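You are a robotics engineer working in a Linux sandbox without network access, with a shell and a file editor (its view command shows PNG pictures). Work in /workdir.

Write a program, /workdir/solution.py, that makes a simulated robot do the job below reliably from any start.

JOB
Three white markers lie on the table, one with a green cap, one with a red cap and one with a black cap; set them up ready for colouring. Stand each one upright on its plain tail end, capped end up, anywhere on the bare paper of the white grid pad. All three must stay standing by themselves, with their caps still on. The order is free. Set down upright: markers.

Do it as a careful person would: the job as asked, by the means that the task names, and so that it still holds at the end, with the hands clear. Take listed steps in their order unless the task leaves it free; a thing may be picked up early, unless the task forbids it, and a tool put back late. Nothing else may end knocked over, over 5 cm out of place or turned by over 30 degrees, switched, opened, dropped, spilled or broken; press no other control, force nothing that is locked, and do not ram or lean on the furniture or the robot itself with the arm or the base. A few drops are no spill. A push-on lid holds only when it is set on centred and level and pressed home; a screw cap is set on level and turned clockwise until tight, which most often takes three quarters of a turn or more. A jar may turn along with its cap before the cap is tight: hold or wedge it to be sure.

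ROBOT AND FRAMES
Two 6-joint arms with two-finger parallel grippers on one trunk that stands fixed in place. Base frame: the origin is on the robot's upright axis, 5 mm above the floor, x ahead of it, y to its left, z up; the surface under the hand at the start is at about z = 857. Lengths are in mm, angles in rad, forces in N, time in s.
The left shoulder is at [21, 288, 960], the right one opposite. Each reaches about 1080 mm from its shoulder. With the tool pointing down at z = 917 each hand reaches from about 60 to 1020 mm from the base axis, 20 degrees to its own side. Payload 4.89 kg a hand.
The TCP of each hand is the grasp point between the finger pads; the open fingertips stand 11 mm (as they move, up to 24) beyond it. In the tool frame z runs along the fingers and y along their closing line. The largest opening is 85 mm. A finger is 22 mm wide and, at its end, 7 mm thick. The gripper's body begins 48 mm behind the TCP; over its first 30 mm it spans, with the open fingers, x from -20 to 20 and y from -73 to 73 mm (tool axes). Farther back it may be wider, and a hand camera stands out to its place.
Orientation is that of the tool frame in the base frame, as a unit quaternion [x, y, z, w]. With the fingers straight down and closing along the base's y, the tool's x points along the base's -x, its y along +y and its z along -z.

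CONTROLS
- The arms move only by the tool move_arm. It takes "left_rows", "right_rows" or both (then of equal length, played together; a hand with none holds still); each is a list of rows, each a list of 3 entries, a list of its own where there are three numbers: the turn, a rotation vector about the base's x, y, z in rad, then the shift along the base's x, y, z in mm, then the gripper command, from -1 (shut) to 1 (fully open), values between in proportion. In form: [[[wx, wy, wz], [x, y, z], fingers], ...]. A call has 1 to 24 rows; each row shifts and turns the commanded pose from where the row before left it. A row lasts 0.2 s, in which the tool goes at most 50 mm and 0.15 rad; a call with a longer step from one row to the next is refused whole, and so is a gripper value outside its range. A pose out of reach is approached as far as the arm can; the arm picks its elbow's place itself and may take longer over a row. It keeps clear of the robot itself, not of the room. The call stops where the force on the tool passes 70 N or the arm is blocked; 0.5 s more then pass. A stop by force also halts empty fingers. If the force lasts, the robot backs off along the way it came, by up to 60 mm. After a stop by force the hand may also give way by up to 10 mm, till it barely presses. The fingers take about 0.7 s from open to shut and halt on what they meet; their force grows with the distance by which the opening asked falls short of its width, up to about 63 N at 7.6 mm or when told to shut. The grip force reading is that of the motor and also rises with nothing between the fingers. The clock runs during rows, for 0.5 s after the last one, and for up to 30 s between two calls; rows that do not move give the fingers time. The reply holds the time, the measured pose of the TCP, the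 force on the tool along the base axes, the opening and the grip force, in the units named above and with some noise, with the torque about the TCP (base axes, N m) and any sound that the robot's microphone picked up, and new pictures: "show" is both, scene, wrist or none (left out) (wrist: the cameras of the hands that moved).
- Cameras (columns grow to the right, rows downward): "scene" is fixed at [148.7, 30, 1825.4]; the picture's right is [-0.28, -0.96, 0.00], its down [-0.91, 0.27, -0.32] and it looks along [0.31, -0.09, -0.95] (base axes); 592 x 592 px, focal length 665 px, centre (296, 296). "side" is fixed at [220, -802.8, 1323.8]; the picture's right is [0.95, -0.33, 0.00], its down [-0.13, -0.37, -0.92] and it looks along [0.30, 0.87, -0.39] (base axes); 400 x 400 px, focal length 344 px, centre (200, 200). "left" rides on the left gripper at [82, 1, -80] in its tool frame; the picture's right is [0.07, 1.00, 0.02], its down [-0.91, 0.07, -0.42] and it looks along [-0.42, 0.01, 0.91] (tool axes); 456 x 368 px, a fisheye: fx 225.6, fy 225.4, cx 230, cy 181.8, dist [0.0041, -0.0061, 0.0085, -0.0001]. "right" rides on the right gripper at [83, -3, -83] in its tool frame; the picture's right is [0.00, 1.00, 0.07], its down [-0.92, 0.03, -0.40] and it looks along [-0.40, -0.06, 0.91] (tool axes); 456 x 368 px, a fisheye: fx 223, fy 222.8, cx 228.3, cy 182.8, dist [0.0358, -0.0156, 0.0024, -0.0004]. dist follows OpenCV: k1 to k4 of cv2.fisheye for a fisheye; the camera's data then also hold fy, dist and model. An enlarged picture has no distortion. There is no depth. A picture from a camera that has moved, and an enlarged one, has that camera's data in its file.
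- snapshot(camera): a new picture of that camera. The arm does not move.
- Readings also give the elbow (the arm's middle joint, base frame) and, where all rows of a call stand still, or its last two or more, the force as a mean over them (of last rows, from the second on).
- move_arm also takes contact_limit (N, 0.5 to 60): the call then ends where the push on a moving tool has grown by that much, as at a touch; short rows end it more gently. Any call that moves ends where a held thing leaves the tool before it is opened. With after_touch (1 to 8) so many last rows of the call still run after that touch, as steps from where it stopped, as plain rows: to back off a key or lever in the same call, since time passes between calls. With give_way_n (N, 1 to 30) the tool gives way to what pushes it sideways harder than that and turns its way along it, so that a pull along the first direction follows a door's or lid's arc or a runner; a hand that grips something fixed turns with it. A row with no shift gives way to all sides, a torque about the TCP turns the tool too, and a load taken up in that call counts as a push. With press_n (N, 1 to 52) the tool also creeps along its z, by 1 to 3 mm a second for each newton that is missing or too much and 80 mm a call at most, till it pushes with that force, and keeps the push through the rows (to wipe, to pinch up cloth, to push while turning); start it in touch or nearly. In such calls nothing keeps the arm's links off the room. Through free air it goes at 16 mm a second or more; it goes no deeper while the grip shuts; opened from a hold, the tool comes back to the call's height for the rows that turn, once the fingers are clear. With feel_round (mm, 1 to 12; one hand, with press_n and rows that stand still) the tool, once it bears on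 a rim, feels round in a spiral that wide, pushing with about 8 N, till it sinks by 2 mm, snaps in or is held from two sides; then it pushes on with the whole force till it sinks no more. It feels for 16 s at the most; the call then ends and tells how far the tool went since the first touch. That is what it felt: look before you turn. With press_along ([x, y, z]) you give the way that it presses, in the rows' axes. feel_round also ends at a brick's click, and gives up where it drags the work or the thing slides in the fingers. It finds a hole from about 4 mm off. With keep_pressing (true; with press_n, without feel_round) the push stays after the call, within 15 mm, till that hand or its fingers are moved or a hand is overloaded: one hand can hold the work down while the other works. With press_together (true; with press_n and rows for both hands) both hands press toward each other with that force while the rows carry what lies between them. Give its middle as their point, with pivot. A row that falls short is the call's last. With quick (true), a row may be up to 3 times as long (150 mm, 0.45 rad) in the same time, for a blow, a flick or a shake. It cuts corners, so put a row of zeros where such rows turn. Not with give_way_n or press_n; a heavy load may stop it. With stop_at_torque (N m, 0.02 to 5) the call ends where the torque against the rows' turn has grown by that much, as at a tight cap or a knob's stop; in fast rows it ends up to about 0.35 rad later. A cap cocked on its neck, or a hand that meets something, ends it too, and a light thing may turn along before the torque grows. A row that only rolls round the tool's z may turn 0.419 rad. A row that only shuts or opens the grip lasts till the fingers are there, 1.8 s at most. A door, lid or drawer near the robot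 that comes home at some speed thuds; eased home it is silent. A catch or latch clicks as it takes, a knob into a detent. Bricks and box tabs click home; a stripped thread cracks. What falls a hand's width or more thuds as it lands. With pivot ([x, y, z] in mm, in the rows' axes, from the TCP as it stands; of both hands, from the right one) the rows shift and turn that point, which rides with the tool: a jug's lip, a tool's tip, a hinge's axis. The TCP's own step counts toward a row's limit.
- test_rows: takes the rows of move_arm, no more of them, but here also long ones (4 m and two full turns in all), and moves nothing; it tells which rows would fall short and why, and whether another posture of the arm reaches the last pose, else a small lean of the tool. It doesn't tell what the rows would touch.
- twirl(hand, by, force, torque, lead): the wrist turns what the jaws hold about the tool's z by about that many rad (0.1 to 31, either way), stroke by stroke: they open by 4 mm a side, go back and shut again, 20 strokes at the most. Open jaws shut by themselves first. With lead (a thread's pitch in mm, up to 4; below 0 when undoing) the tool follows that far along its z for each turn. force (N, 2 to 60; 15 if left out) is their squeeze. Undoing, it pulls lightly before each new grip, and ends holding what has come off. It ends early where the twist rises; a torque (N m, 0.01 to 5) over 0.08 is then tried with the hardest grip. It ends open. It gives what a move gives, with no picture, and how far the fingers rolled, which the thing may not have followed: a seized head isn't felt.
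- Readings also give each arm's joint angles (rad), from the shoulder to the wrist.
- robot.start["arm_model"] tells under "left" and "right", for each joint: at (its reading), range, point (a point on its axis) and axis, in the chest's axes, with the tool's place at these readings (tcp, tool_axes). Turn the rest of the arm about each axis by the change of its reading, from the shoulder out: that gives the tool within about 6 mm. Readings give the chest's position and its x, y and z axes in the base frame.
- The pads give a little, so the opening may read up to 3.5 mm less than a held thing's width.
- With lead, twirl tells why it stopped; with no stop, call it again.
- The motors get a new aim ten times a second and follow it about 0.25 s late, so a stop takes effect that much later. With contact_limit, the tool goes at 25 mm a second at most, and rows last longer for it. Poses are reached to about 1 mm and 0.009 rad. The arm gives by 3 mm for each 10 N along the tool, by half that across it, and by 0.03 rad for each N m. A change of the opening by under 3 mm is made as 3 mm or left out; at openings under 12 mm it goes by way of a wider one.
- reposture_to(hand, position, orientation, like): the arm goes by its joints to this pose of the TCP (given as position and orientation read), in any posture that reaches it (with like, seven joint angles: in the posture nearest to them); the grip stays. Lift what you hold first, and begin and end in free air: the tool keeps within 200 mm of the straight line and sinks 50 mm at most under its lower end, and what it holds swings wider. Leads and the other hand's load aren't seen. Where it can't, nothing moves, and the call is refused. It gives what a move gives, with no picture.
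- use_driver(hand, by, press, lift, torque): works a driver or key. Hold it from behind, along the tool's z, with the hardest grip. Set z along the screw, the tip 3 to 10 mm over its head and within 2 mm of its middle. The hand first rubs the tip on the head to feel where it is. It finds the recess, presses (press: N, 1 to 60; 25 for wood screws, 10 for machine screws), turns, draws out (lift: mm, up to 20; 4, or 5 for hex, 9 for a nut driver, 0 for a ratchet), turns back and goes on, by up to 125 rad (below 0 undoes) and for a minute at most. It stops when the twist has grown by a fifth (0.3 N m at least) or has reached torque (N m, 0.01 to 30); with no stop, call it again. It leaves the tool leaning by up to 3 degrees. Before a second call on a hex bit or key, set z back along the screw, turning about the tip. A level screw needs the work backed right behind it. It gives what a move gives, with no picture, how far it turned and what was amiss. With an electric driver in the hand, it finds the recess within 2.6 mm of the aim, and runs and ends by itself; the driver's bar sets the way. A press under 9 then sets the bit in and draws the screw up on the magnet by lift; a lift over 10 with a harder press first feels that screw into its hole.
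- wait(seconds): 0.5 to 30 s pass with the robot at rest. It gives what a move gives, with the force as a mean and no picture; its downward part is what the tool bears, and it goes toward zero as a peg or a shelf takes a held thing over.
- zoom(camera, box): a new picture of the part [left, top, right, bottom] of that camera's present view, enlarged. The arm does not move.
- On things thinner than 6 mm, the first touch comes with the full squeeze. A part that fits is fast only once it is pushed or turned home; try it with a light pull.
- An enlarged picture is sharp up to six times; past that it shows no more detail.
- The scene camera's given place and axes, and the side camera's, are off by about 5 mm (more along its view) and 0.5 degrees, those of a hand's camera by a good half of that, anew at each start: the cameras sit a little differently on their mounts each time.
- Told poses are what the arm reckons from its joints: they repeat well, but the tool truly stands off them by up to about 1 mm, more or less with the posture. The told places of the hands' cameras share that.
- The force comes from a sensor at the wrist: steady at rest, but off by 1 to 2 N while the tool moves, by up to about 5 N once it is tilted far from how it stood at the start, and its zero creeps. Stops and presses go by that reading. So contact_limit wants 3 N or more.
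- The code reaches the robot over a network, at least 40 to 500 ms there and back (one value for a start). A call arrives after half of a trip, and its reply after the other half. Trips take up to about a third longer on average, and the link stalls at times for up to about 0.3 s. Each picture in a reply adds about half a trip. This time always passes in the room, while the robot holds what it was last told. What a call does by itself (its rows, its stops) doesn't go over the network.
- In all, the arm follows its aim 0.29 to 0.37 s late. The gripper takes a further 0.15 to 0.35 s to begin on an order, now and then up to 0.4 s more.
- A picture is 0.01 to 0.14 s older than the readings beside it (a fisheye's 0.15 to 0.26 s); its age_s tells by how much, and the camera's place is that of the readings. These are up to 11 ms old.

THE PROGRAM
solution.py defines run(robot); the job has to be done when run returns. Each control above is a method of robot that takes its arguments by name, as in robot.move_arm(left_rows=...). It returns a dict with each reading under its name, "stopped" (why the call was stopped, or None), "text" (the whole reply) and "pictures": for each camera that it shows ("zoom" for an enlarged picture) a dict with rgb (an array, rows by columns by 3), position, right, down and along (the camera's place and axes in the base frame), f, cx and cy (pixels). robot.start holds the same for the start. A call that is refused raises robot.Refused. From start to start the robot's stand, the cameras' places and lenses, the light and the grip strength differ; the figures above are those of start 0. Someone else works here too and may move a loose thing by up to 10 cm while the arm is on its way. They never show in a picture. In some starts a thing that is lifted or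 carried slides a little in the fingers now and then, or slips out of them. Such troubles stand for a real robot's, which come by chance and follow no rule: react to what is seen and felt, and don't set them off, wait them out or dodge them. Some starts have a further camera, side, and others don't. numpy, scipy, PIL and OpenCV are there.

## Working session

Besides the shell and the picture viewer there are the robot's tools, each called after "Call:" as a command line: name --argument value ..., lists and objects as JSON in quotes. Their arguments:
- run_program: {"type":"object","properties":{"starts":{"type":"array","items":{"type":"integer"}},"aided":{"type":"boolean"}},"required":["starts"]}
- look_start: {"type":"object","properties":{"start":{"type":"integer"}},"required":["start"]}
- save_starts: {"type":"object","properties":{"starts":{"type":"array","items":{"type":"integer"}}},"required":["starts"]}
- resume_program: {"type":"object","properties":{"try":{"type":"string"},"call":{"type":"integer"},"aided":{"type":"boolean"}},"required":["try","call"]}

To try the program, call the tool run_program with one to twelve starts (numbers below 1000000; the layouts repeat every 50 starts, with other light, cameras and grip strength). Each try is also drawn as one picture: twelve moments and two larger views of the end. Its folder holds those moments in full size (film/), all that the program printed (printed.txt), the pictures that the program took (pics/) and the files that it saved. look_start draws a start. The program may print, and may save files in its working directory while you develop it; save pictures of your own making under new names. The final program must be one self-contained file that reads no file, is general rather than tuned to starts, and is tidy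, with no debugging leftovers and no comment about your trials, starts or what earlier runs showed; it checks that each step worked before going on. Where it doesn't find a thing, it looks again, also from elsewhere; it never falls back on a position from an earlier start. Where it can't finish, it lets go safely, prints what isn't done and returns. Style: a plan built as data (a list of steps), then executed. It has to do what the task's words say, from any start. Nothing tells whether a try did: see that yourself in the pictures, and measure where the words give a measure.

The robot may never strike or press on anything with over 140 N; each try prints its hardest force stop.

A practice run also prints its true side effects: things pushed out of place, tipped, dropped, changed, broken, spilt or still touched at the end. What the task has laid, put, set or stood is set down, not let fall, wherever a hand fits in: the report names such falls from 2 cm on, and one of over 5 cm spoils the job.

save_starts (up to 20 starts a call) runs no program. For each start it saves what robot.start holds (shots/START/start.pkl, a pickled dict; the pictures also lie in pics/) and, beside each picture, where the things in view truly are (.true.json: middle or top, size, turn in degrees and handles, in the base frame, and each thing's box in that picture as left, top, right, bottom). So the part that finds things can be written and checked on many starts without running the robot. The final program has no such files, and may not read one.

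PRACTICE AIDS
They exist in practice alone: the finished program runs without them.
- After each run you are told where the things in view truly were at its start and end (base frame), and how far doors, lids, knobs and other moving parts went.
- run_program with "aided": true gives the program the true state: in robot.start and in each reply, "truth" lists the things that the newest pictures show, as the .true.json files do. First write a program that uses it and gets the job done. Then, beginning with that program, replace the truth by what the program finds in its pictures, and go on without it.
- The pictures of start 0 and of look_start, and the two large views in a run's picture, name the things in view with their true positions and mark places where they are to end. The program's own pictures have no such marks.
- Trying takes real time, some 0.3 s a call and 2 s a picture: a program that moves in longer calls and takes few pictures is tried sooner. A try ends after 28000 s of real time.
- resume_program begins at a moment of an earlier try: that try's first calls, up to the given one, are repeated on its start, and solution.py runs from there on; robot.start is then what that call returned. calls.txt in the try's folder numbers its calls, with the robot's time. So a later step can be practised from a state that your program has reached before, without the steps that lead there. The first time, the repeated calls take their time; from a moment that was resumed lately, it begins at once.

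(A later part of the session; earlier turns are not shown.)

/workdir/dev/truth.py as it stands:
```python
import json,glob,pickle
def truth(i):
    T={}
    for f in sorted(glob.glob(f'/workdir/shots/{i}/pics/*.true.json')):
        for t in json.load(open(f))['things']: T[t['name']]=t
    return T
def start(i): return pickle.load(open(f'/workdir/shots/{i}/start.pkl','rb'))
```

View /workdir/dev/m1.png

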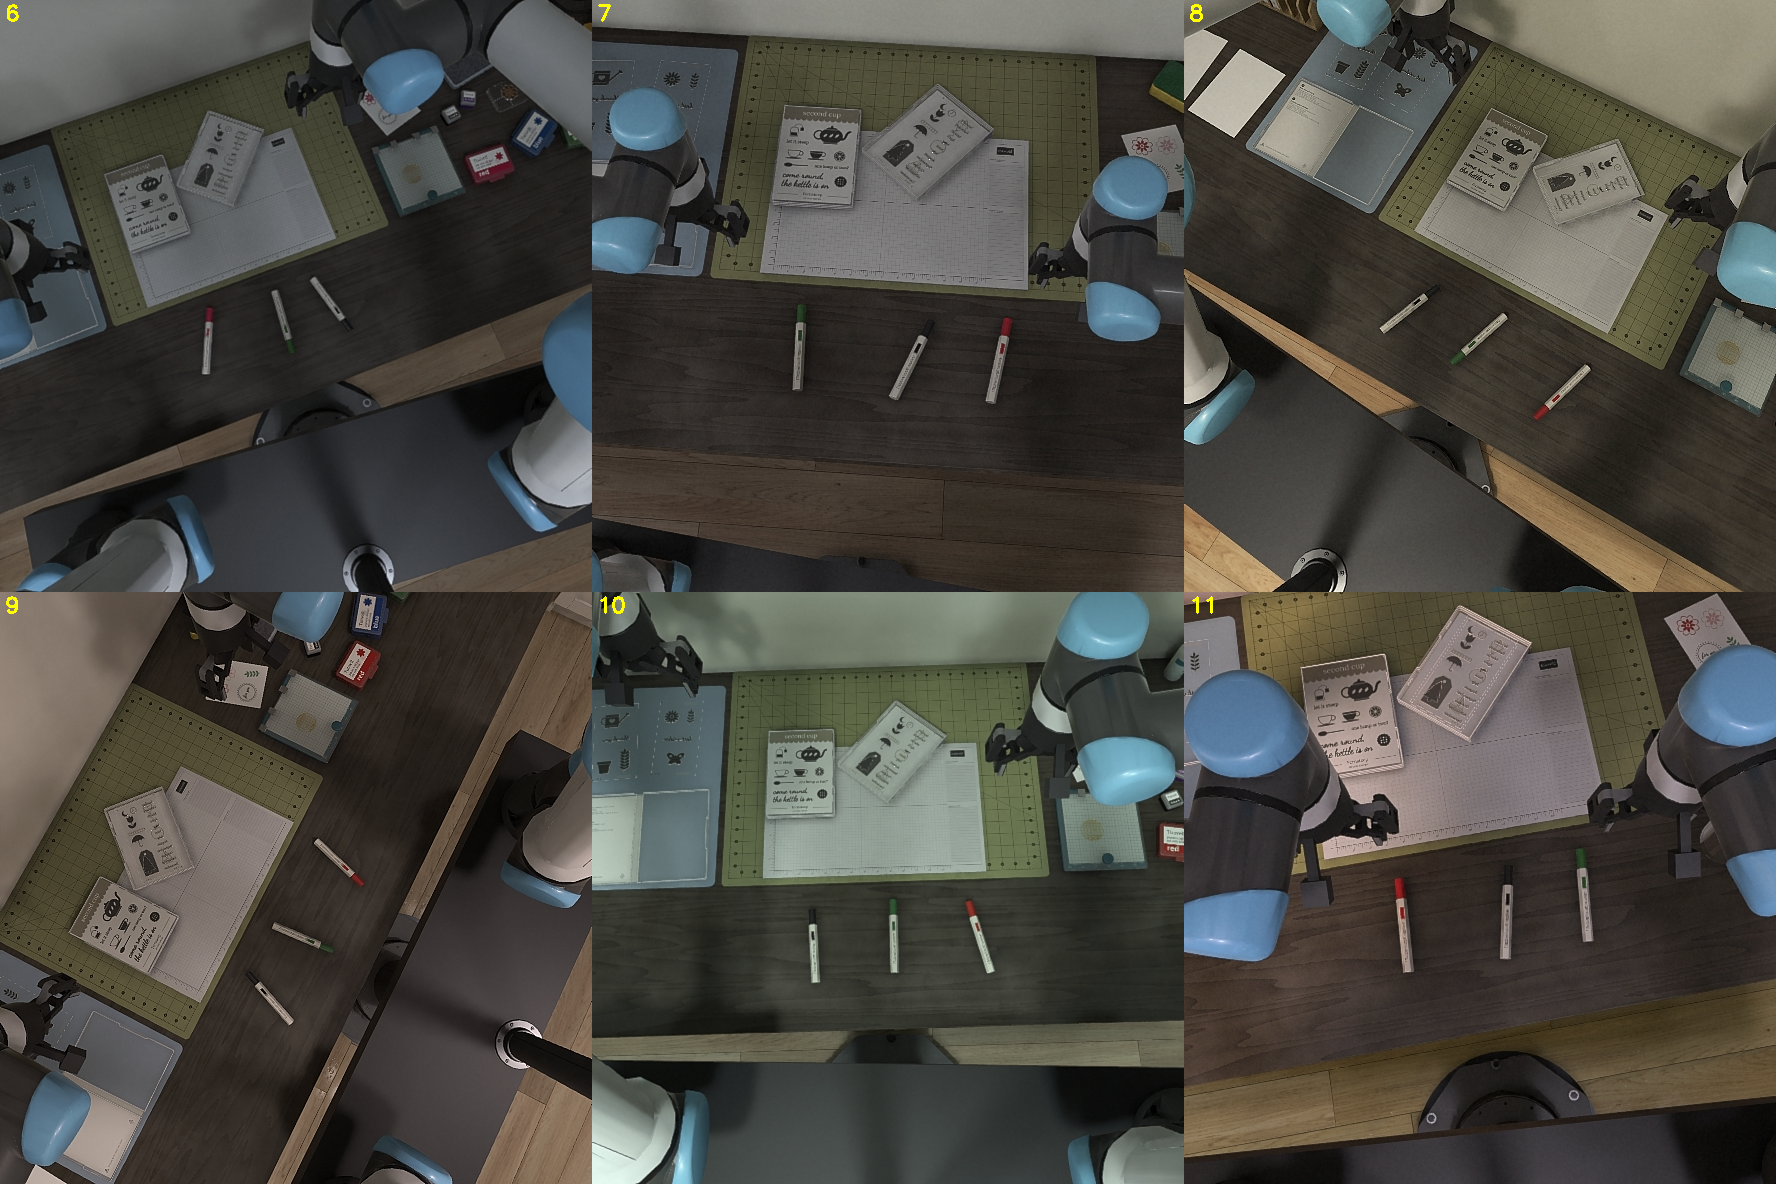

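View /workdir/dev/m.png

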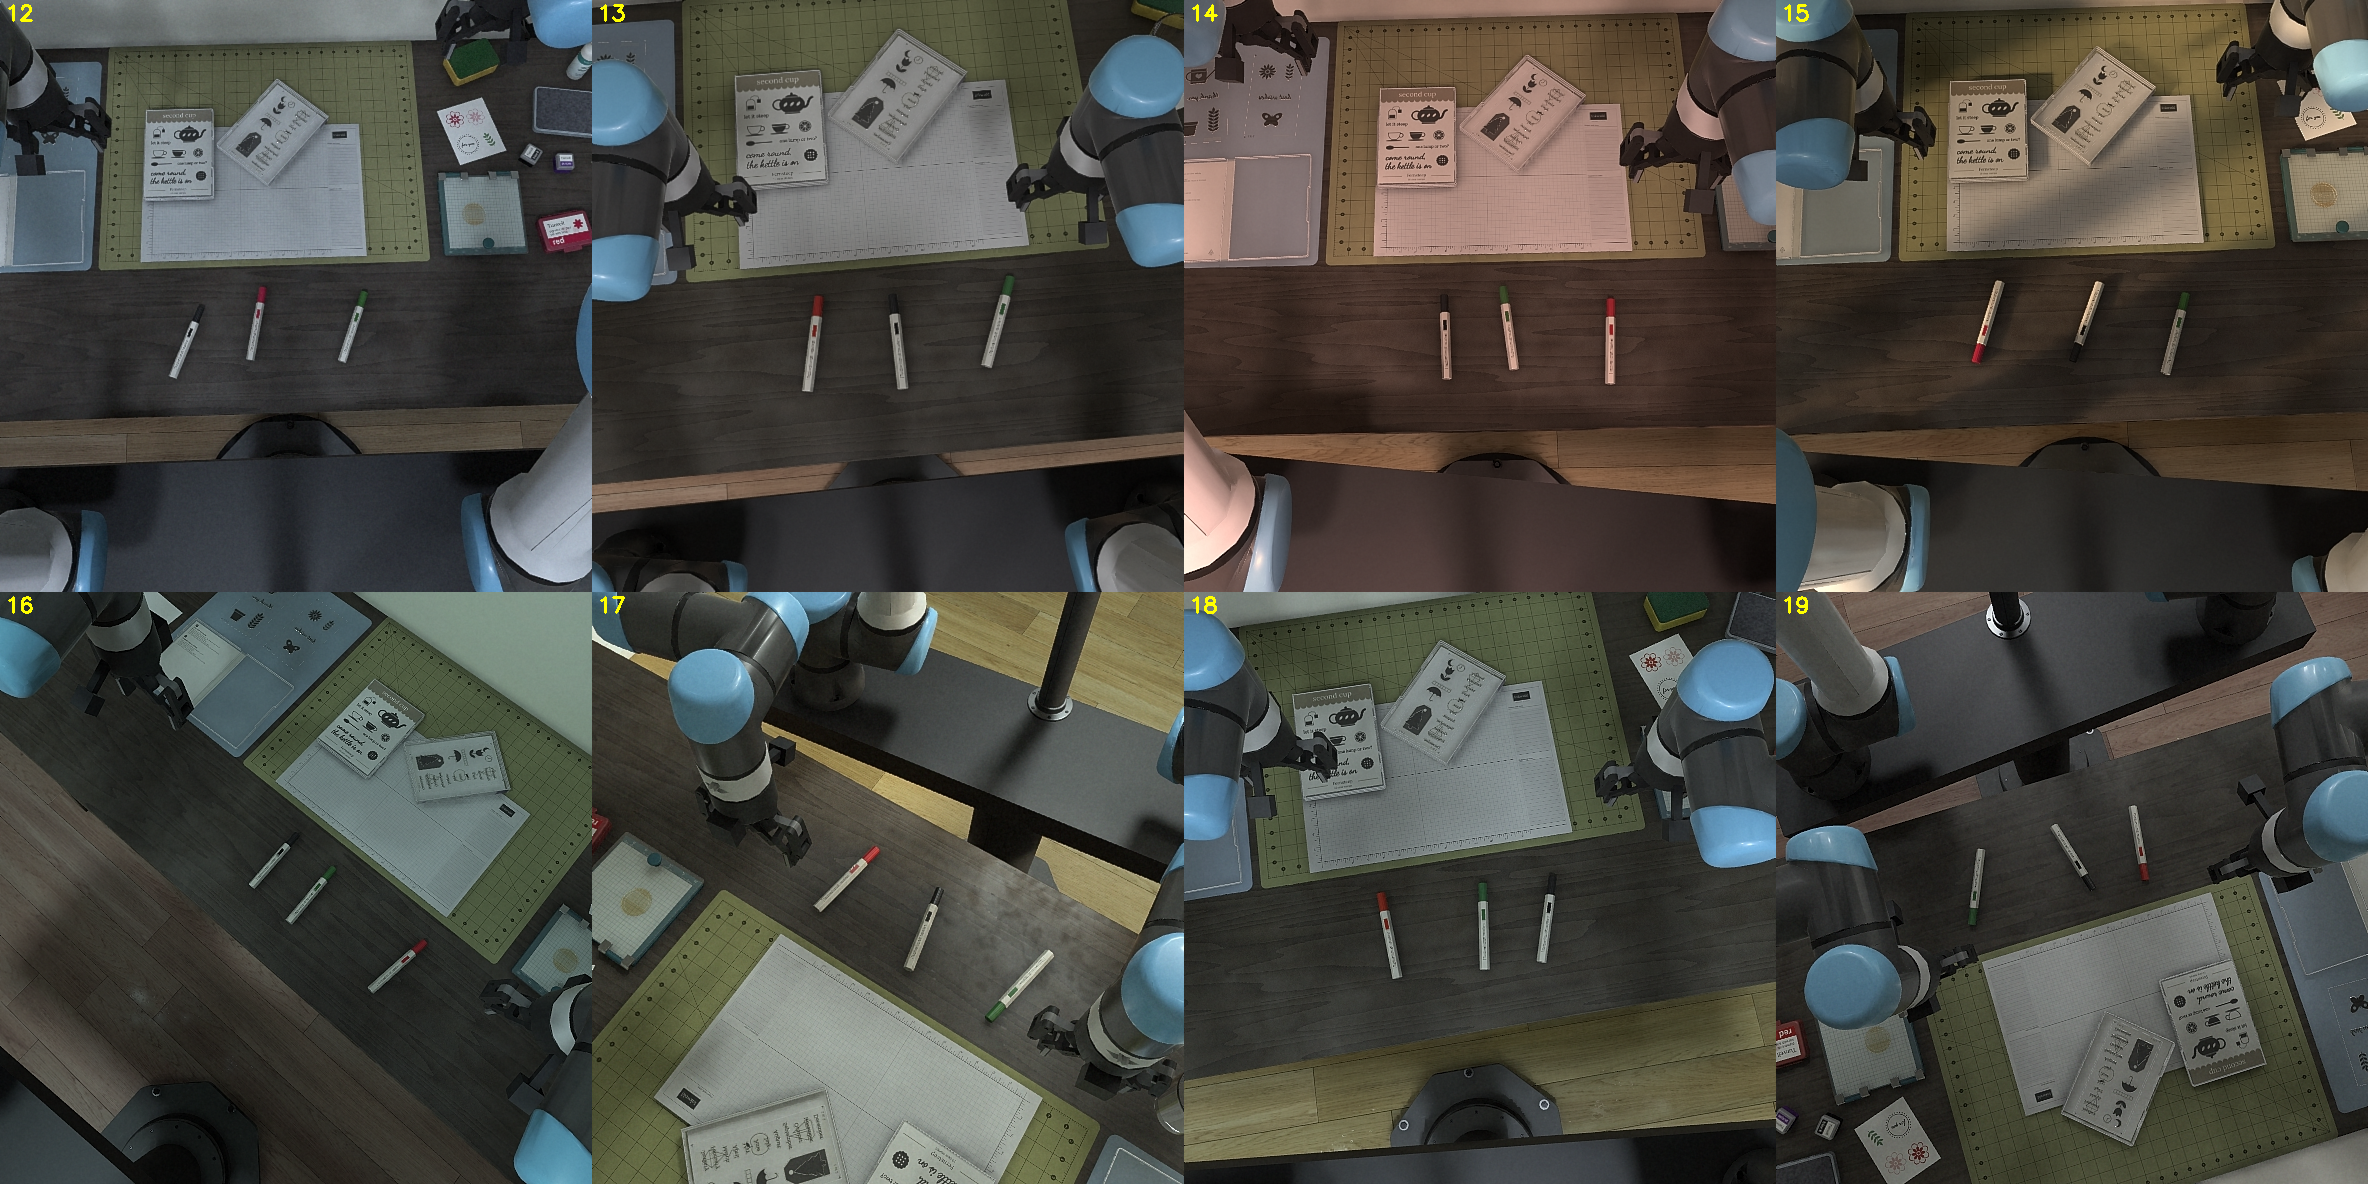

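Call:
save_starts --starts '[20,21,22,23,24,25,26,27,28,29,30,31,32,33,34,35,36,37,38,39]'

```text
shots/20: start.pkl, pics/000_scene.true.json, pics/000_right.true.json, pics/000_left.true.json, pics/000_side.true.json
shots/21: start.pkl, pics/000_scene.true.json, pics/000_right.true.json, pics/000_left.true.json, pics/000_side.true.json
shots/22: start.pkl, pics/000_scene.true.json, pics/000_right.true.json, pics/000_left.true.json, pics/000_side.true.json
shots/23: start.pkl, pics/000_scene.true.json, pics/000_right.true.json, pics/000_left.true.json, pics/000_side.true.json
shots/24: start.pkl, pics/000_scene.true.json, pics/000_right.true.json, pics/000_left.true.json, pics/000_side.true.json
shots/25: start.pkl, pics/000_scene.true.json, pics/000_right.true.json, pics/000_left.true.json, pics/000_side.true.json
shots/26: start.pkl, pics/000_scene.true.json, pics/000_right.true.json, pics/000_left.true.json, pics/000_side.true.json
shots/27: start.pkl, pics/000_scene.true.json, pics/000_right.true.json, pics/000_left.true.json, pics/000_side.true.json
shots/28: start.pkl, pics/000_scene.true.json, pics/000_right.true.json, pics/000_left.true.json, pics/000_side.true.json
shots/29: start.pkl, pics/000_scene.true.json, pics/000_right.true.json, pics/000_left.true.json, pics/000_side.true.json
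shots/30: start.pkl, pics/000_scene.true.json, pics/000_right.true.json, pics/000_left.true.json, pics/000_side.true.json
shots/31: start.pkl, pics/000_scene.true.json, pics/000_right.true.json, pics/000_left.true.json, pics/000_side.true.json
shots/32: start.pkl, pics/000_scene.true.json, pics/000_right.true.json, pics/000_left.true.json, pics/000_side.true.json
shots/33: start.pkl, pics/000_scene.true.json, pics/000_right.true.json, pics/000_left.true.json, pics/000_side.true.json
shots/34: start.pkl, pics/000_scene.true.json, pics/000_right.true.json, pics/000_left.true.json, pics/000_side.true.json
shots/35: start.pkl, pics/000_scene.true.json, pics/000_right.true.json, pics/000_left.true.json, pics/000_side.true.json
shots/36: start.pkl, pics/000_scene.true.json, pics/000_right.true.json, pics/000_left.true.json, pics/000_side.true.json
shots/37: start.pkl, pics/000_scene.true.json, pics/000_right.true.json, pics/000_left.true.json, pics/000_side.true.json
shots/38: start.pkl, pics/000_scene.true.json, pics/000_right.true.json, pics/000_left.true.json, pics/000_side.true.json
shots/39: start.pkl, pics/000_scene.true.json, pics/000_right.true.json, pics/000_left.true.json, pics/000_side.true.json
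```

```bash
cd /workdir/dev && python3 -c "
from truth import *
import numpy as np
for i in range(40):
    T=truth(i); s=start(i)
    p=T['grid paper pad']; a=np.radians(p['yaw']+90); R=np.array([[np.cos(a),np.sin(a)],[-np.sin(a),np.cos(a)]]); k=p['size'][0]/432
    rel=lambda t:np.round(R@(np.array(t['centre'][:2])-p['centre'][:2])/k).astype(int).tolist()
    print(i,'side' in s['pictures'],p['centre'],p['yaw'],round(k,2),[(rel(T[n]),int(T[n]['yaw']-p['yaw']-180)%360) for n in T if n.endswith('marker')],[(n,rel(t),t.get('size')) for n,t in T.items() if 'marker' not in n and (rel(t)[0]<-120 or n=='tumbler')], rel(T['tea stamp case']) if 'tea stamp case' in T else '')
"
```

```text
0 True [674.0, -42.0, 862.0] -96.0 1.05 [([-265, -12], 182), ([-269, -159], 189), ([-255, 113], 17)] [] [77, 143]
1 True [739.0, -4.0, 760.0] -84.0 1.06 [([-283, -8], 10), ([-259, -166], 348), ([-284, 119], 19)] [('tumbler', [-245, -479], [85.0, 82.0, 91.0])] [79, 143]
2 True [756.0, 3.0, 783.0] -95.0 1.06 [([-260, -27], 190), ([-264, 114], 173), ([-266, -162], 0)] [('tumbler', [-221, 346], [85.0, 82.0, 94.0])] [79, 142]
3 True [668.0, 3.0, 786.0] -89.0 1.05 [([-287, -21], 9), ([-283, 152], 356), ([-263, -157], 348)] [] [78, 143]
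4 True [608.0, -14.0, 778.0] -90.0 0.97 [([-260, 143], 172), ([-254, -162], 173), ([-260, -28], 357)] [] [78, 143]
5 True [838.0, 19.0, 760.0] -84.0 0.93 [([-260, -153], 12), ([-273, -41], 345), ([-258, 115], 10)] [('tumbler', [-292, -291], [74.0, 72.0, 91.0])] 
6 True [638.0, 86.0, 702.0] -85.0 0.97 [([-268, -43], 178), ([-255, 122], 340), ([-271, -152], 198)] [] [78, 143]
7 True [778.0, 33.0, 875.0] -84.0 1.07 [([-265, 138], 7), ([-264, -172], 353), ([-272, -37], 341)] [] [78, 143]
8 True [631.0, 29.0, 753.0] -86.0 0.95 [([-265, -8], 164), ([-277, -192], 165), ([-284, 141], 342)] [] [78, 143]
9 True [620.0, 13.0, 709.0] -90.0 0.97 [([-268, -4], 187), ([-263, -185], 167), ([-268, 140], 342)] [] [78, 143]
10 True [619.0, 37.0, 693.0] -88.0 0.94 [([-263, -35], 3), ([-268, -196], 17), ([-278, 115], 7)] [] 
11 True [757.0, 40.0, 817.0] -86.0 1.05 [([-263, -156], 356), ([-263, 113], 0), ([-268, -39], 351)] [('tumbler', [-215, -380], [84.0, 82.0, 99.0])] [78, 143]
12 True [640.0, 47.0, 689.0] -90.0 0.95 [([-280, -181], 342), ([-268, -2], 352), ([-299, 128], 341)] [] [78, 142]
13 True [664.0, -14.0, 884.0] -91.0 1.07 [([-253, -157], 342), ([-264, 113], 353), ([-270, -9], 5)] [] [77, 143]
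14 True [629.0, 51.0, 658.0] -84.0 0.92 [([-270, -8], 9), ([-295, -169], 359), ([-283, 95], 5)] [] 
15 True [646.0, 85.0, 766.0] -84.0 0.97 [([-296, -155], 345), ([-260, 146], 166), ([-265, -14], 162)] [] [78, 143]
16 True [936.0, 44.0, 738.0] -94.0 0.94 [([-276, 6], 5), ([-275, -201], 354), ([-269, 106], 5)] [] 
17 True [760.0, 4.0, 846.0] -96.0 1.06 [([-262, 120], 351), ([-265, -184], 175), ([-259, -40], 194)] [('tumbler', [-224, 378], [85.0, 83.0, 102.0])] [80, 142]
18 True [766.0, 35.0, 756.0] -85.0 1.03 [([-273, -48], 356), ([-264, 101], 7), ([-277, -149], 345)] [] [78, 143]
19 True [690.0, -77.0, 761.0] -95.0 1.07 [([-275, -187], 340), ([-267, 118], 356), ([-275, -5], 18)] [] [78, 143]
20 True [696.0, 55.0, 872.0] -91.0 1.08 [([-270, -33], 174), ([-251, 120], 168), ([-288, -169], 354)] [('tumbler', [105, -408], [86.0, 84.0, 105.0])] 
21 True [672.0, -13.0, 859.0] -95.0 1.05 [([-260, -154], 352), ([-275, 137], 349), ([-260, -13], 18)] [] [79, 142]
22 True [798.0, 28.0, 759.0] -87.0 0.94 [([-275, -47], 9), ([-275, -191], 10), ([-271, 154], 6)] [('tumbler', [-243, -384], [75.0, 73.0, 91.0])] 
23 True [756.0, 14.0, 885.0] -95.0 1.08 [([-278, -193], 344), ([-271, -32], 359), ([-266, 118], 18)] [('tumbler', [-222, 316], [86.0, 84.0, 106.0])] [79, 142]
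24 True [774.0, 12.0, 864.0] -92.0 1.06 [([-269, -157], 10), ([-261, 126], 342), ([-277, -5], 7)] [('tumbler', [-228, 353], [84.0, 82.0, 105.0])] 
25 True [601.0, 70.0, 665.0] -85.0 0.93 [([-253, -20], 193), ([-269, 107], 345), ([-273, -194], 169)] [] [79, 142]
26 True [641.0, 8.0, 694.0] -94.0 0.95 [([-257, -165], 10), ([-280, -17], 16), ([-295, 120], 347)] [] 
27 True [861.0, 59.0, 850.0] -84.0 1.07 [([-270, -9], 352), ([-255, 113], 168), ([-273, -193], 169)] [] [80, 142]
28 True [686.0, 25.0, 785.0] -89.0 1.06 [([-293, -22], 356), ([-263, -172], 17), ([-294, 140], 353)] [] [79, 143]
29 True [740.0, -8.0, 828.0] -93.0 1.03 [([-264, 112], 175), ([-272, -12], 3), ([-265, -143], 181)] [('tumbler', [-223, 375], [82.0, 80.0, 99.0])] [79, 142]
30 True [772.0, 21.0, 843.0] -94.0 1.07 [([-262, -168], 356), ([-276, -12], 345), ([-261, 120], 2)] [] 
31 True [594.0, 8.0, 708.0] -91.0 0.96 [([-271, 135], 178), ([-270, -165], 173), ([-266, -8], 7)] [] [78, 142]
32 True [581.0, 12.0, 713.0] -87.0 0.95 [([-282, -51], 342), ([-262, 135], 355), ([-270, -152], 349)] [] [78, 142]
33 True [761.0, 14.0, 850.0] -95.0 1.04 [([-276, 112], 165), ([-266, -165], 2), ([-255, -11], 190)] [] [78, 143]
34 True [738.0, 23.0, 883.0] -85.0 1.07 [([-273, -41], 13), ([-267, -152], 356), ([-270, 139], 8)] [('tumbler', [-220, -371], [86.0, 83.0, 106.0])] [79, 142]
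35 True [712.0, -37.0, 758.0] -95.0 1.04 [([-266, 1], 182), ([-270, -157], 169), ([-262, 120], 355)] [('tumbler', [132, -450], [83.0, 81.0, 91.0])] 
36 True [685.0, 9.0, 766.0] -95.0 1.05 [([-268, 137], 1), ([-276, -45], 7), ([-277, -164], 12)] [] [79, 143]
37 True [725.0, 11.0, 831.0] -84.0 1.06 [([-278, -7], 15), ([-260, -170], 354), ([-266, 147], 350)] [('tumbler', [-255, -468], [84.0, 82.0, 100.0])] [79, 142]
38 True [649.0, 36.0, 751.0] -89.0 1.05 [([-274, -162], 351), ([-274, 102], 10), ([-264, -31], 12)] [] [79, 142]
39 True [686.0, 75.0, 868.0] -88.0 1.08 [([-288, -162], 358), ([-261, -39], 352), ([-287, 112], 15)] [] [78, 143]
```

```bash
cd /workdir && cat > dev/base_exp.py <<'E'
import numpy as np, pickle
from scipy.spatial.transform import Rotation as Rot
UP=np.array([0,0,1.])
def unit(v): v=np.asarray(v,float); return v/np.linalg.norm(v)
def frame(z,x):
    z=unit(z); x=unit(np.asarray(x,float)-z*np.dot(z,x)); return np.column_stack([x,np.cross(z,x),z])
class Rig:
    def __init__(s,robot):
        s.r=robot; s.now=robot.start; s.grip={'left':1.,'right':1.}; s.log=[]
    def pose(s,h): return np.array(s.now[h+'_position']),Rot.from_quat(s.now[h+'_orientation']).as_matrix()
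    def call(s,name,**k):
        r=getattr(s.r,name)(**k); s.log.append((name,k,r))
        if 'left_position' in r or 'right_position' in r: s.now={**s.now,**r}
        return r
    def go(s,h,p,R,step=45,turn=.14,grip=None,hold=0,**k):
        p0,R0=s.pose(h); w=Rot.from_matrix(R@R0.T).as_rotvec(); d=np.asarray(p)-p0
        n=int(max(1,np.ceil(np.linalg.norm(d)/step),np.ceil(np.linalg.norm(w)/turn)))
        if grip is not None: s.grip[h]=grip
        rows=[[(w/n).tolist(),(d/n).tolist(),s.grip[h]]]*n+[[[0,0,0],[0,0,0],s.grip[h]]]*hold
        for i in range(0,len(rows),24):
            r=s.call('move_arm',**{h+'_rows':rows[i:i+24]},**k)
            if r['stopped']: break
        p1,R1=s.pose(h)
        print('go',h,np.round(p,1),'err',np.round(p1-p,2),np.round(np.degrees(Rot.from_matrix(R1@R.T).as_rotvec()),2),'t',r['time'],'F',r[h+'_ft_force'],'open',r[h+'_opening'],r[h+'_gripper_force'],r['stopped'])
        return r
    def save(s): pickle.dump(s.log,open('log.pkl','wb'))
E
cat dev/base_exp.py > solution.py; cat >> solution.py <<'E'
def run(robot):
    g=Rig(robot)
    try: main(g,robot)
    finally: g.save()
def main(g,robot):
    print(robot.start['truth'] if not isinstance(robot.start['truth'],list) else robot.start['truth'][:2])
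    T={t['name']:t for t in robot.start['truth']}
    m=T['black marker']; c=np.array(m['centre']); u=unit(np.array(T['black marker cap']['centre'])-c); L=m['size'][2]
    zt=m['foot_top_z'][0]; h='left'
    a=np.radians(35)
    R=frame(-UP*np.cos(a)-u*np.sin(a),-u)
    gp=c+u*0.14*L
    # TCP such that the lowest pad corner is at table + gap
    corner=R@np.array([-11,0,24.])
    low=np.array([gp[0],gp[1],zt])-corner
    r=g.go(h,low+UP*120,R,grip=0.,show='both'); print(r['text']); print(r.keys())
    r=g.call('zoom',camera=h,box=[130,80,330,280]); print(r['text'],r.keys(),{k:(v.shape if k=='rgb' else v) for k,v in r['pictures']['zoom'].items()})
    r=g.go(h,low+UP*25,R,show='wrist')
    r=g.call('zoom',camera=h,box=[100,20,360,300]); print(r['text'],{k:(v.shape if k=='rgb' else v) for k,v in r['pictures']['zoom'].items()})
    g.go(h,low+UP*6,R,grip=-0.3,hold=3)
    r=g.go(h,low-UP*8,R,step=1,contact_limit=4); print(r['text'])
    p,_=g.pose(h); print('touch',p-low)
    g.go(h,p+UP*2.5,R)
    r=g.go(h,p+UP*2.5,R,grip=-1,hold=3,show='both'); print(r['text'])
    g.call('zoom',camera=h,box=[100,20,360,300])
    g.call('zoom',camera='side',box=[120,130,250,260])
    g.go(h,p+UP*40,R)
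    R2=frame(-UP*np.sin(a)+unit([0.3,-1,0])*np.cos(a),-UP)
    r=g.go(h,p+UP*120,R2,show='both'); print(r['text']); print([t for t in r['truth'] if 'black marker' in t['name']])
    g.call('zoom',camera=h,box=[100,20,360,300])
    zp=T['grid paper pad']['foot_top_z'][1]
    tail_tool=R.T@(c-u*L/2-(p+UP*2.5)); print('tail_tool',tail_tool)
    q=np.array([600,80,zp])-R2@tail_tool
    r=g.go(h,q+UP*20,R2,show='both'); print([t for t in r['truth'] if 'black marker' in t['name']])
    g.call('zoom',camera=h,box=[100,20,360,300])
    g.go(h,q+UP*5,R2)
    r=g.go(h,q-UP*6,R2,step=.5,contact_limit=3,show='both'); print(r['text']); print([t for t in r['truth'] if 'black marker' in t['name']])
    p,R3=g.pose(h); print('down',p-q)
    g.call('zoom',camera=h,box=[100,20,360,300])
    g.call('zoom',camera='side',box=[150,100,290,240])
    g.go(h,p,R3,grip=-0.5,hold=3)
    r=g.go(h,p,R3,grip=0.5,hold=3,show='wrist');print([t for t in r['truth'] if 'black marker' in t['name']])
    g.go(h,p-R3[:,2]*90,R3,step=20,show='both')
    r=g.call('test_rows',left_rows=[[[0,0,0],[-500,0,-200],0]]); print(r)
E
```

```text
(no output)
```

Call:
run_program --starts '[0]' --aided true

```text
start 0: the program ran to its end; ended at 29 s after 23 calls; force stops 0; side effects: none; picture: runs/003_start0/film.png
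truly, at the start (base frame, mm): green marker middle [396.0, -25.0, 864.0], turned -94.0 degrees; grid paper pad middle [674.0, -42.0, 862.0], turned -96.0 degrees; red marker middle [376.0, -178.0, 864.0], turned -87.0 degrees; black marker middle [420.0, 104.0, 864.0], turned 101.0 degrees; black marker cap middle [480.0, 112.0, 864.0], turned 103.0 degrees; tea stamp case sleeve middle [770.0, 100.0, 879.0], turned to -0.0 degrees (shut 0.0, open 5.0); tea stamp case lid middle [769.0, 95.0, 877.0], turned to -0.0 degrees (shut 0.0, open 90.0); tea stamp case middle [770.0, 99.0, 868.0], turned -96.0 degrees; tea stamp case spine middle [777.0, 170.0, 872.0], turned to -0.0 degrees (shut 0.0, open 90.0); green marker cap middle [337.0, -18.0, 864.0], turned -92.0 degrees; red marker cap middle [316.0, -178.0, 864.0], turned -85.0 degrees; garden stamp case middle [667.0, 374.0, 863.0], turned -94.0 degrees; month stamp case spine middle [746.0, -146.0, 872.0], turned to -0.0 degrees (shut 0.0, open 90.0); sailboat stamp middle [743.0, -75.0, 875.0], turned 43.0 degrees; gift tag stamp middle [778.0, -47.0, 869.0], turned -137.0 degrees; craft mat middle [766.0, -73.0, 858.0], turned -96.0 degrees
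truly, at the end (base frame, mm): green marker middle [396.0, -25.0, 864.0], turned -94.0 degrees; grid paper pad middle [674.0, -42.0, 862.0], turned -96.0 degrees; red marker middle [376.0, -178.0, 864.0], turned -87.0 degrees; black marker middle [600.0, 80.0, 933.0], turned -73.0 degrees; black marker cap middle [600.0, 80.0, 993.0], turned -73.0 degrees; tea stamp case spine middle [777.0, 170.0, 872.0], turned to -0.0 degrees (shut 0.0, open 90.0); tea stamp case sleeve middle [770.0, 100.0, 879.0], turned to -0.0 degrees (shut 0.0, open 5.0); tea stamp case lid middle [769.0, 95.0, 877.0], turned to -0.0 degrees (shut 0.0, open 90.0); tea stamp case middle [770.0, 99.0, 868.0], turned -96.0 degrees; garden stamp case middle [667.0, 374.0, 863.0], turned -94.0 degrees; gift tag stamp middle [778.0, -47.0, 869.0], turned -137.0 degrees; garden stamp case spine middle [673.0, 454.0, 861.0], turned to 90.0 degrees (shut 0.0, open 90.0); green marker cap middle [337.0, -18.0, 864.0], turned -92.0 degrees; craft mat middle [766.0, -73.0, 858.0], turned -96.0 degrees; red marker cap middle [316.0, -178.0, 864.0], turned -85.0 degrees; month stamp case spine middle [746.0, -146.0, 872.0], turned to -0.0 degrees (shut 0.0, open 90.0)
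truly, parts that move: tea stamp case sleeve turns from 0 (shut) to 5 (open) degrees: -0 at the start, -0 to -0 on the way, -0 at the end; tea stamp case lid turns from 0 (shut) to 90 (open) degrees: -0 at the start, -0 to -0 on the way, -0 at the end; tea stamp case spine turns from 0 (shut) to 90 (open) degrees: -0 at the start, -0 to -0 on the way, -0 at the end; month stamp case spine turns from 0 (shut) to 90 (open) degrees: -0 at the start, -0 to -0 on the way, -0 at the end; month stamp case lid turns from 0 (shut) to 90 (open) degrees: -0 at the start, -0 to -0 on the way, -0 at the end; garden stamp case spine turns from 0 (shut) to 90 (open) degrees: 90 at the start, 90 to 90 on the way, 90 at the end
94.0, 'tilt': 90, 'foot_top_z': [857.0, 872.0]}, {'name': 'grid paper pad', 'centre': [674.0, -42.0, 862.0], 'size': [453.0, 292.0, 5.0], 'yaw': -96.0, 'tilt': 0, 'foot_top_z': [859.0, 864.0]}, {'name': 'red marker', 'centre': [376.0, -178.0, 864.0], 'size': [15.0, 16.0, 139.0], 'yaw': -87.0, 'tilt': 90, 'foot_top_z': [857.0, 872.0]}, {'name': 'black marker', 'centre': [600.0, 80.0, 933.0], 'size': [15.0, 16.0, 139.0], 'yaw': -73.0, 'tilt': 0, 'foot_top_z': [864.0, 1002.0]}, {'name': 'black marker cap', 'centre': [600.0, 80.0, 993.0], 'size': [14.0, 14.0, 31.0], 'yaw': -73.0, 'tilt': 0, 'foot_top_z': [977.0, 1009.0]}, {'name': 'tea stamp case spine', 'centre': [777.0, 170.0, 872.0], 'moves': 'turns', 'axis': [-1.0, 0.1, 0.0], 'pivot': [777.0, 171.0, 864.0], 'now': -0.0, 'shut_open': [0.0, 90.0]}, {'name': 'tea stamp case sleeve', 'centre': [770.0, 100.0, 879.0], 'handles': [[867.0, 91.0, 879.0]], 'moves': 'turns', 'axis': [-0.1, -1.0, 0.0], 'pivot': [673.0, 110.0, 879.0], 'now': -0.0, 'shut_open': [0.0, 5.0]}, {'name': 'tea stamp case lid', 'centre': [769.0, 95.0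, 877.0], 'handles': [[763.0, 31.0, 877.0]], 'moves': 'turns', 'axis': [-1.0, 0.1, 0.0], 'pivot': [777.0, 171.0, 880.0], 'now': -0.0, 'shut_open': [0.0, 90.0]}, {'name': 'tea stamp case', 'centre': [770.0, 99.0, 868.0], 'size': [139.0, 199.0, 8.0], 'yaw': -96.0, 'tilt': 0, 'foot_top_z': [864.0, 872.0]}, {'name': 'garden stamp case', 'centre': [667.0, 374.0, 863.0], 'size': [139.0, 199.0, 8.0], 'yaw': -94.0, 'tilt': 0, 'foot_top_z': [859.0, 867.0]}, {'name': 'gift tag stamp', 'centre': [778.0, -47.0, 869.0], 'size': [35.0, 60.0, 3.0], 'yaw': -137.0, 'tilt': 0, 'foot_top_z': [867.0, 870.0]}, {'name': 'garden stamp case spine', 'centre': [673.0, 454.0, 861.0], 'moves': 'turns', 'axis': [-1.0, 0.07, 0.0], 'pivot': [672.0, 446.0, 859.0], 'now': 90.0, 'shut_open': [0.0, 90.0]}, {'name': 'green marker cap', 'centre': [337.0, -18.0, 864.0], 'size': [14.0, 14.0, 31.0], 'yaw': -92.0, 'tilt': 90, 'foot_top_z': [857.0, 871.0]}, {'name': 'craft mat', 'centre': [766.0, -73.0, 858.0], 'size': [667.0, 509.0, 2.0], 'yaw': -96.0, 'tilt': 0, 'foot_top_z': [857.0, 859.0]}, {'name': 'red marker cap', 'centre': [316.0, -178.0, 864.0], 'size': [14.0, 14.0, 31.0], 'yaw': -85.0, 'tilt': 90, 'foot_top_z': [857.0, 871.0]}, {'name': 'month stamp case spine', 'centre': [746.0, -146.0, 872.0], 'moves': 'turns', 'axis': [-0.69, 0.73, 0.0], 'pivot': [745.0, -147.0, 880.0], 'now': -0.0, 'shut_open': [0.0, 90.0]}], 'pictures': {}}
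```

```bash
cd /workdir; ls runs runs/003_start0 runs/003_start0/pics; cut -c1-600 runs/003_start0/printed.txt | grep -v -e '^right_' -e '^chest' | head -120; cat runs/003_start0/calls.txt | cut -c1-200 | head -8
```

```text
runs:
003_start0

runs/003_start0:
calls.txt
film
film.png
log.pkl
pics
printed.txt
solution.py

runs/003_start0/pics:
000_left.json
000_left.png
000_right.json
000_right.png
000_scene.json
000_scene.png
000_side.json
000_side.png
001_left.json
001_left.png
001_scene.json
001_scene.png
002_zoom.json
002_zoom.png
003_left.json
003_left.png
004_zoom.json
004_zoom.png
009_left.json
009_left.png
009_scene.json
009_scene.png
010_zoom.json
010_zoom.png
011_zoom.json
011_zoom.png
013_left.json
013_left.png
013_scene.json
013_scene.png
014_zoom.json
014_zoom.png
015_left.json
015_left.png
015_scene.json
015_scene.png
016_zoom.json
016_zoom.png
018_left.json
018_left.png
018_scene.json
018_scene.png
019_zoom.json
019_zoom.png
020_zoom.json
020_zoom.png
022_left.json
022_left.png
023_left.json
023_left.png
023_scene.json
023_scene.png
[{'name': 'green marker', 'centre': [396.0, -25.0, 864.0], 'size': [15.0, 16.0, 139.0], 'yaw': -94.0, 'tilt': 90, 'foot_top_z': [857.0, 872.0]}, {'name': 'grid paper pad', 'centre': [674.0, -42.0, 862.0], 'size': [453.0, 292.0, 5.0], 'yaw': -96.0, 'tilt': 0, 'foot_top_z': [859.0, 864.0]}]
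go left [ 444.   107.2 1003. ] err [-0.2   0.3   0.43] [-0.12 -0.14  0.02] t 1.7 F [0.2, -0.8, 1.5] open 42.8 0.1 None
time: 1.7
left_position: [443.8, 107.5, 1003.4]
left_orientation: [-0.063, 0.952, -0.021, -0.299]
left_ft_force: [0.2, -0.8, 1.5]
left_torque: [0.14, -0.07, -0.06]
left_opening: 42.8
left_gripper_force: 0.1
left_joint angles: [0.286, 0.293, 0.0, 1.566, 1.292, 1.333, 0.351]
left_elbow: [176.1, 379.1, 1367.0]
left joints allow a turn about the tool's z of: [3.316, -2.618]
dict_keys(['stopped', 'text', 'time', 'left_position', 'left_orientation', 'left_ft_force', 'left_torque', 'left_opening', 'left_gripper_force', 'left_joint angles', 'left_elbow', 'right_position', 'right_orientation', 'right_ft_force', 'right_torque', 'right_opening', 'right_gripper_force', 'right_joint angles', 'right_elbow', "left joints allow a turn about the tool's z of", 'chest position', 'chest axes', 'truth', 'pictures'])
1.97 times; it has an f, cx and cy of its own dict_keys(['stopped', 'text', '1.97 times; it has an f, cx and cy of its own', 'truth', 'pictures']) {'position': array([ 422.9,  105.9, 1116.6]), 'right': array([-0.1984,  0.9799,  0.0214]), 'down': array([ 0.9632,  0.199 , -0.1807]), 'along': array([-0.1813, -0.0153, -0.9833]), 'f': 444.5, 'cx': 227.8, 'cy': 232.4, 'age_s': 0.172, 'rgb': (456, 456, 3)}
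go left [444.  107.2 908. ] err [ 0.7  -0.   -0.27] [ 0.33  0.26 -0.01] t 3.2 F [0.1, -1.0, 2.1] open 42.8 0.2 None
1.20 times; it has an f, cx and cy of its own {'position': array([ 424.3,  104.8, 1021. ]), 'right': array([-0.1975,  0.9798,  0.031 ]), 'down': array([ 0.9626,  0.1999, -0.1827]), 'along': array([-0.1852, -0.0063, -0.9827]), 'f': 271.5, 'cx': 227.8, 'cy': 276.0, 'age_s': 0.195, 'rgb': (456, 456, 3)}
go left [444.  107.2 889. ] err [-0.5   0.5  -0.07] [-0.26 -0.14 -0.06] t 4.8 F [-0.2, -1.2, 0.9] open 29.9 0.0 None
go left [444.  107.2 875. ] err [-0.2   0.3   7.63] [-0.15 -0.14 -0.09] t 7.2 F [-0.1, -1.2, 2.1] open 29.9 0.1 stopped in row 9 (left hand): the force on the tool changed by as much as was asked; the commanded pose now lies on the row's line, as far along as the tool got
time: 7.2
left_position: [443.8, 107.5, 882.6]
left_orientation: [-0.062, 0.952, -0.021, -0.299]
left_ft_force: [-0.1, -1.2, 2.1]
left_torque: [0.16, -0.12, -0.09]
left_opening: 29.9
left_gripper_force: 0.1
left_joint angles: [0.288, 0.412, 0.0, 1.737, 1.583, 1.333, 0.347]
left_elbow: [221.8, 365.0, 1349.0]
left joints allow a turn about the tool's z of: [3.316, -2.618]
stopped in row 9 (left hand): the force on the tool changed by as much as was asked; the commanded pose now lies on the row's line, as far along as the tool got
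touch [-0.20274418  0.29963411 -0.36898986]
go left [443.8 107.5 885.1] err [-0.2  0.1 -0.4] [-0.26 -0.14 -0.06] t 8.1 F [0.5, -1.1, 1.8] open 29.9 0.1 None
go left [443.8 107.5 885.1] err [0.1 0.  0.5] [ 0.41  0.26 -0.15] t 9.6 F [0.4, -0.8, 1.0] open 16.0 62.9 None
time: 9.6
left_position: [443.9, 107.5, 885.6]
left_orientation: [-0.063, 0.951, -0.016, -0.302]
left_ft_force: [0.4, -0.8, 1.0]
left_mean force: [0.1, -0.9, 1.26]
left_torque: [0.12, -0.02, -0.09]
left_opening: 16.0
left_gripper_force: 62.9
left_joint angles: [0.29, 0.414, 0.0, 1.726, 1.567, 1.339, 0.356]
left_elbow: [222.0, 364.0, 1349.0]
left joints allow a turn about the tool's z of: [3.316, -2.618]
go left [443.8 107.5 922.6] err [ 0.5 -0.9  0.1] [-0.13  0.01  0.39] t 11.8 F [0.0, -0.5, 1.1] open 16.0 63.1 None
go left [ 443.8  107.5 1002.6] err [ 0.4  0.7 -0.5] [ 0.01 -0.05  0.46] t 15.4 F [0.0, -1.4, -1.9] open 16.0 63.2 None
time: 15.4
left_position: [444.2, 108.2, 1002.1]
left_orientation: [0.527, 0.714, -0.274, 0.372]
left_ft_force: [0.0, -1.4, -1.9]
left_torque: [-0.08, 0.03, 0.04]
left_opening: 16.0
left_gripper_force: 63.2
left_joint angles: [-0.037, -0.12, 0.0, 2.473, 2.709, 0.658, -1.131]
left_elbow: [9.0, 411.0, 1382.0]
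left joints allow a turn about the tool's z of: [1.92, -4.189]
[{'name': 'black marker', 'centre': [450.0, 88.0, 978.0], 'size': [15.0, 16.0, 139.0], 'yaw': -73.0, 'tilt': 0, 'foot_top_z': [909.0, 1048.0]}, {'name': 'black marker cap', 'centre': [450.0, 88.0, 1038.0], 'size': [14.0, 14.0, 31.0], 'yaw': -73.0, 'tilt': 0, 'foot_top_z': [1023.0, 1054.0]}]
tail_tool [64.5323213  -0.32380111 70.94436166]
go left [594.2 100.3 977.6] err [-0.25 -0.   -0.15] [ 0.05 -0.09 -0.33] t 18.1 F [0.0, -1.7, -0.7] open 16.0 63.0 None
[{'name': 'black marker', 'centre': [600.0, 80.0, 954.0], 'size': [15.0, 16.0, 139.0], 'yaw': -74.0, 'tilt': 0, 'foot_top_z': [884.0, 1023.0]}, {'name': 'black marker cap', 'centre': [600.0, 80.0, 1014.0], 'size': [14.0, 14.0, 31.0], 'yaw': -74.0, 'tilt': 0, 'foot_top_z': [998.0, 1029.0]}]
go left [594.2 100.3 962.6] err [-0.45  0.1   0.45] [-0.29 -0.02  0.07] t 19.1 F [0.1, -0.8, -0.8] open 16.0 62.9 None
go left [594.2 100.3 951.6] err [-0.45  0.1   5.35] [ 0.21 -0.21  0.11] t 22.9 F [0.2, -1.2, 0.3] open 16.0 62.9 stopped in row 16 (left hand): the force on the tool changed by as much as was asked; the commanded pose now lies on the row's line, as far along as the tool got
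time: 22.9
left_position: [593.8, 100.4, 956.9]
left_orientation: [0.53, 0.712, -0.273, 0.371]
left_ft_force: [0.2, -1.2, 0.3]
left_torque: [0.01, 0.06, 0.04]
left_opening: 16.0
left_gripper_force: 62.9
left_joint angles: [-0.009, 0.325, 0.0, 2.136, 2.845, 0.668, -1.1]
left_elbow: [195.0, 414.1, 1363.0]
left joints allow a turn about the tool's z of: [1.92, -4.014]
stopped in row 16 (left hand): the force on the tool changed by as much as was asked; the commanded pose now lies on the row's line, as far along as the tool got
[{'name': 'black marker', 'centre': [600.0, 80.0, 933.0], 'size': [15.0, 16.0, 139.0], 'yaw': -73.0, 'tilt': 0, 'foot_top_z': [864.0, 1002.0]}, {'name': 'black marker cap', 'centre': [600.0, 80.0, 993.0], 'size': [14.0, 14.0, 31.0], 'yaw': -73.0, 'tilt': 0, 'foot_top_z': [977.0, 1009.0]}]
down [-0.44710483  0.09682182 -0.65379706]
go left [593.8 100.4 956.9] err [0.  0.  0.1] [0. 0. 0.] t 25.1 F [-0.1, -1.1, -0.6] open 21.8 0.0 None
go left [593.8 100.4 956.9] err [0. 0. 0.] [0. 0. 0.] t 27.2 F [0.0, -1.4, -0.5] open 63.9 0.1 None
[{'name': 'black marker', 'centre': [600.0, 80.0, 933.0], 'size': [15.0, 16.0, 139.0], 'yaw': -73.0, 'tilt': 0, 'foot_top_z': [864.0, 1002.0]}, {'name': 'black marker cap', 'centre': [600.0, 80.0, 993.0], 'size': [14.0, 14.0, 31.0], 'yaw': -73.0, 'tilt': 0, 'foot_top_z': [977.0, 1009.0]}]
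go left [ 572.3  170.8 1008.7] err [ 0.2   0.32 -0.21] [-0.18  0.01  0.07] t 28.9 F [-0.4, -0.7, -0.9] open 63.9 0.1 None
{'stopped': None, 'text': "left hand would fall short: row 1 (row 1: the arm would meet the robot's body; short by 308.0 mm and 0.0 rad; no clear posture reaches the last pose from here)", 'left hand would fall short': "row 1 (row 1: the arm would meet the robot's body; short by 308.0 mm and 0.0 rad; no clear posture reaches the last pose from here)", 'truth': [{'name': 'green marker', 'centre': [396.0, -25.0, 864.0], 'size': [15.0, 16.0, 139.0], 'yaw': -94.0, 'tilt': 90, 'foot_top_z': [857.0, 872.0]}, {'name': 'grid paper pad', 'centre': [674.0, -42.0, 862.0], 'size': [453.0, 292.0, 5.0], 'ya
1 1.7 s move_arm
2 1.9 s zoom
3 3.2 s move_arm
4 3.3 s zoom
5 4.8 s move_arm
6 7.2 s move_arm
7 8.1 s move_arm
8 9.6 s move_arm
```

View /workdir/runs/003_start0/film.png

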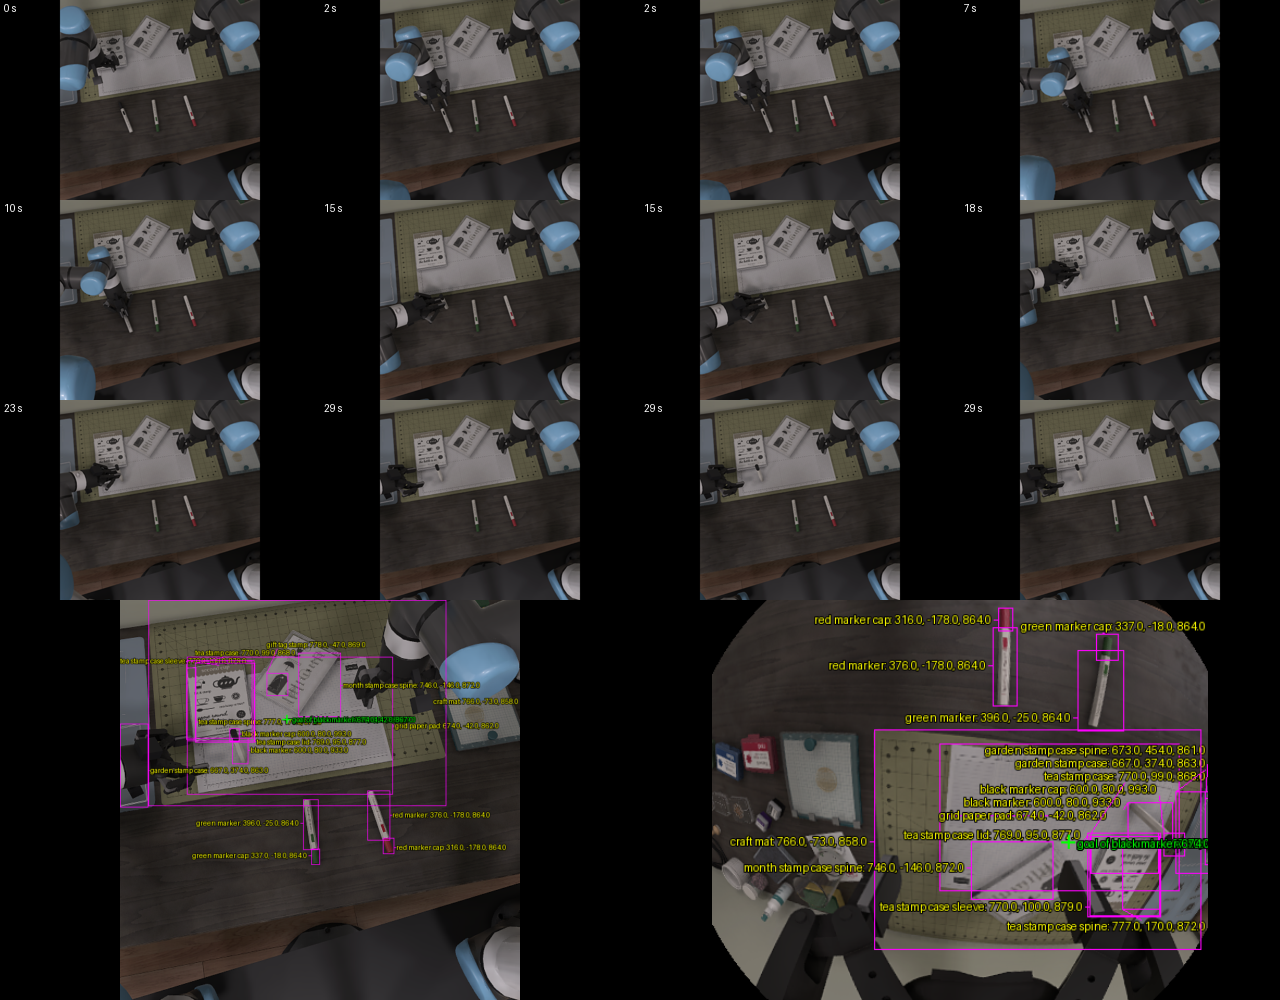

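```bash
cd /workdir && cat > dev/sheet.py <<'E'
import sys,numpy as np,cv2,os
cols=int(sys.argv[1]); fs=sys.argv[2:]
ims=[]
for f in fs:
    im=cv2.imread(f); cv2.putText(im,'/'.join(f.split('/')[-3:]).replace('pics/',''),(5,15),0,0.45,(0,255,255),1); ims.append(im)
H=max(i.shape[0] for i in ims);W=max(i.shape[1] for i in ims)
rows=(len(ims)+cols-1)//cols
M=np.zeros((rows*H,cols*W,3),np.uint8)
for k,im in enumerate(ims):
    M[k//cols*H:k//cols*H+im.shape[0],k%cols*W:k%cols*W+im.shape[1]]=im
cv2.imwrite(os.environ.get('OUT','/workdir/dev/m.png'),M)
E
cd runs/003_start0/pics; python3 /workdir/dev/sheet.py 4 001_left.png 003_left.png 009_left.png 010_zoom.png 013_left.png 014_zoom.png 015_left.png 016_zoom.png 019_zoom.png 023_left.png 011_zoom.png 020_zoom.png
```

```text
(no output)
```

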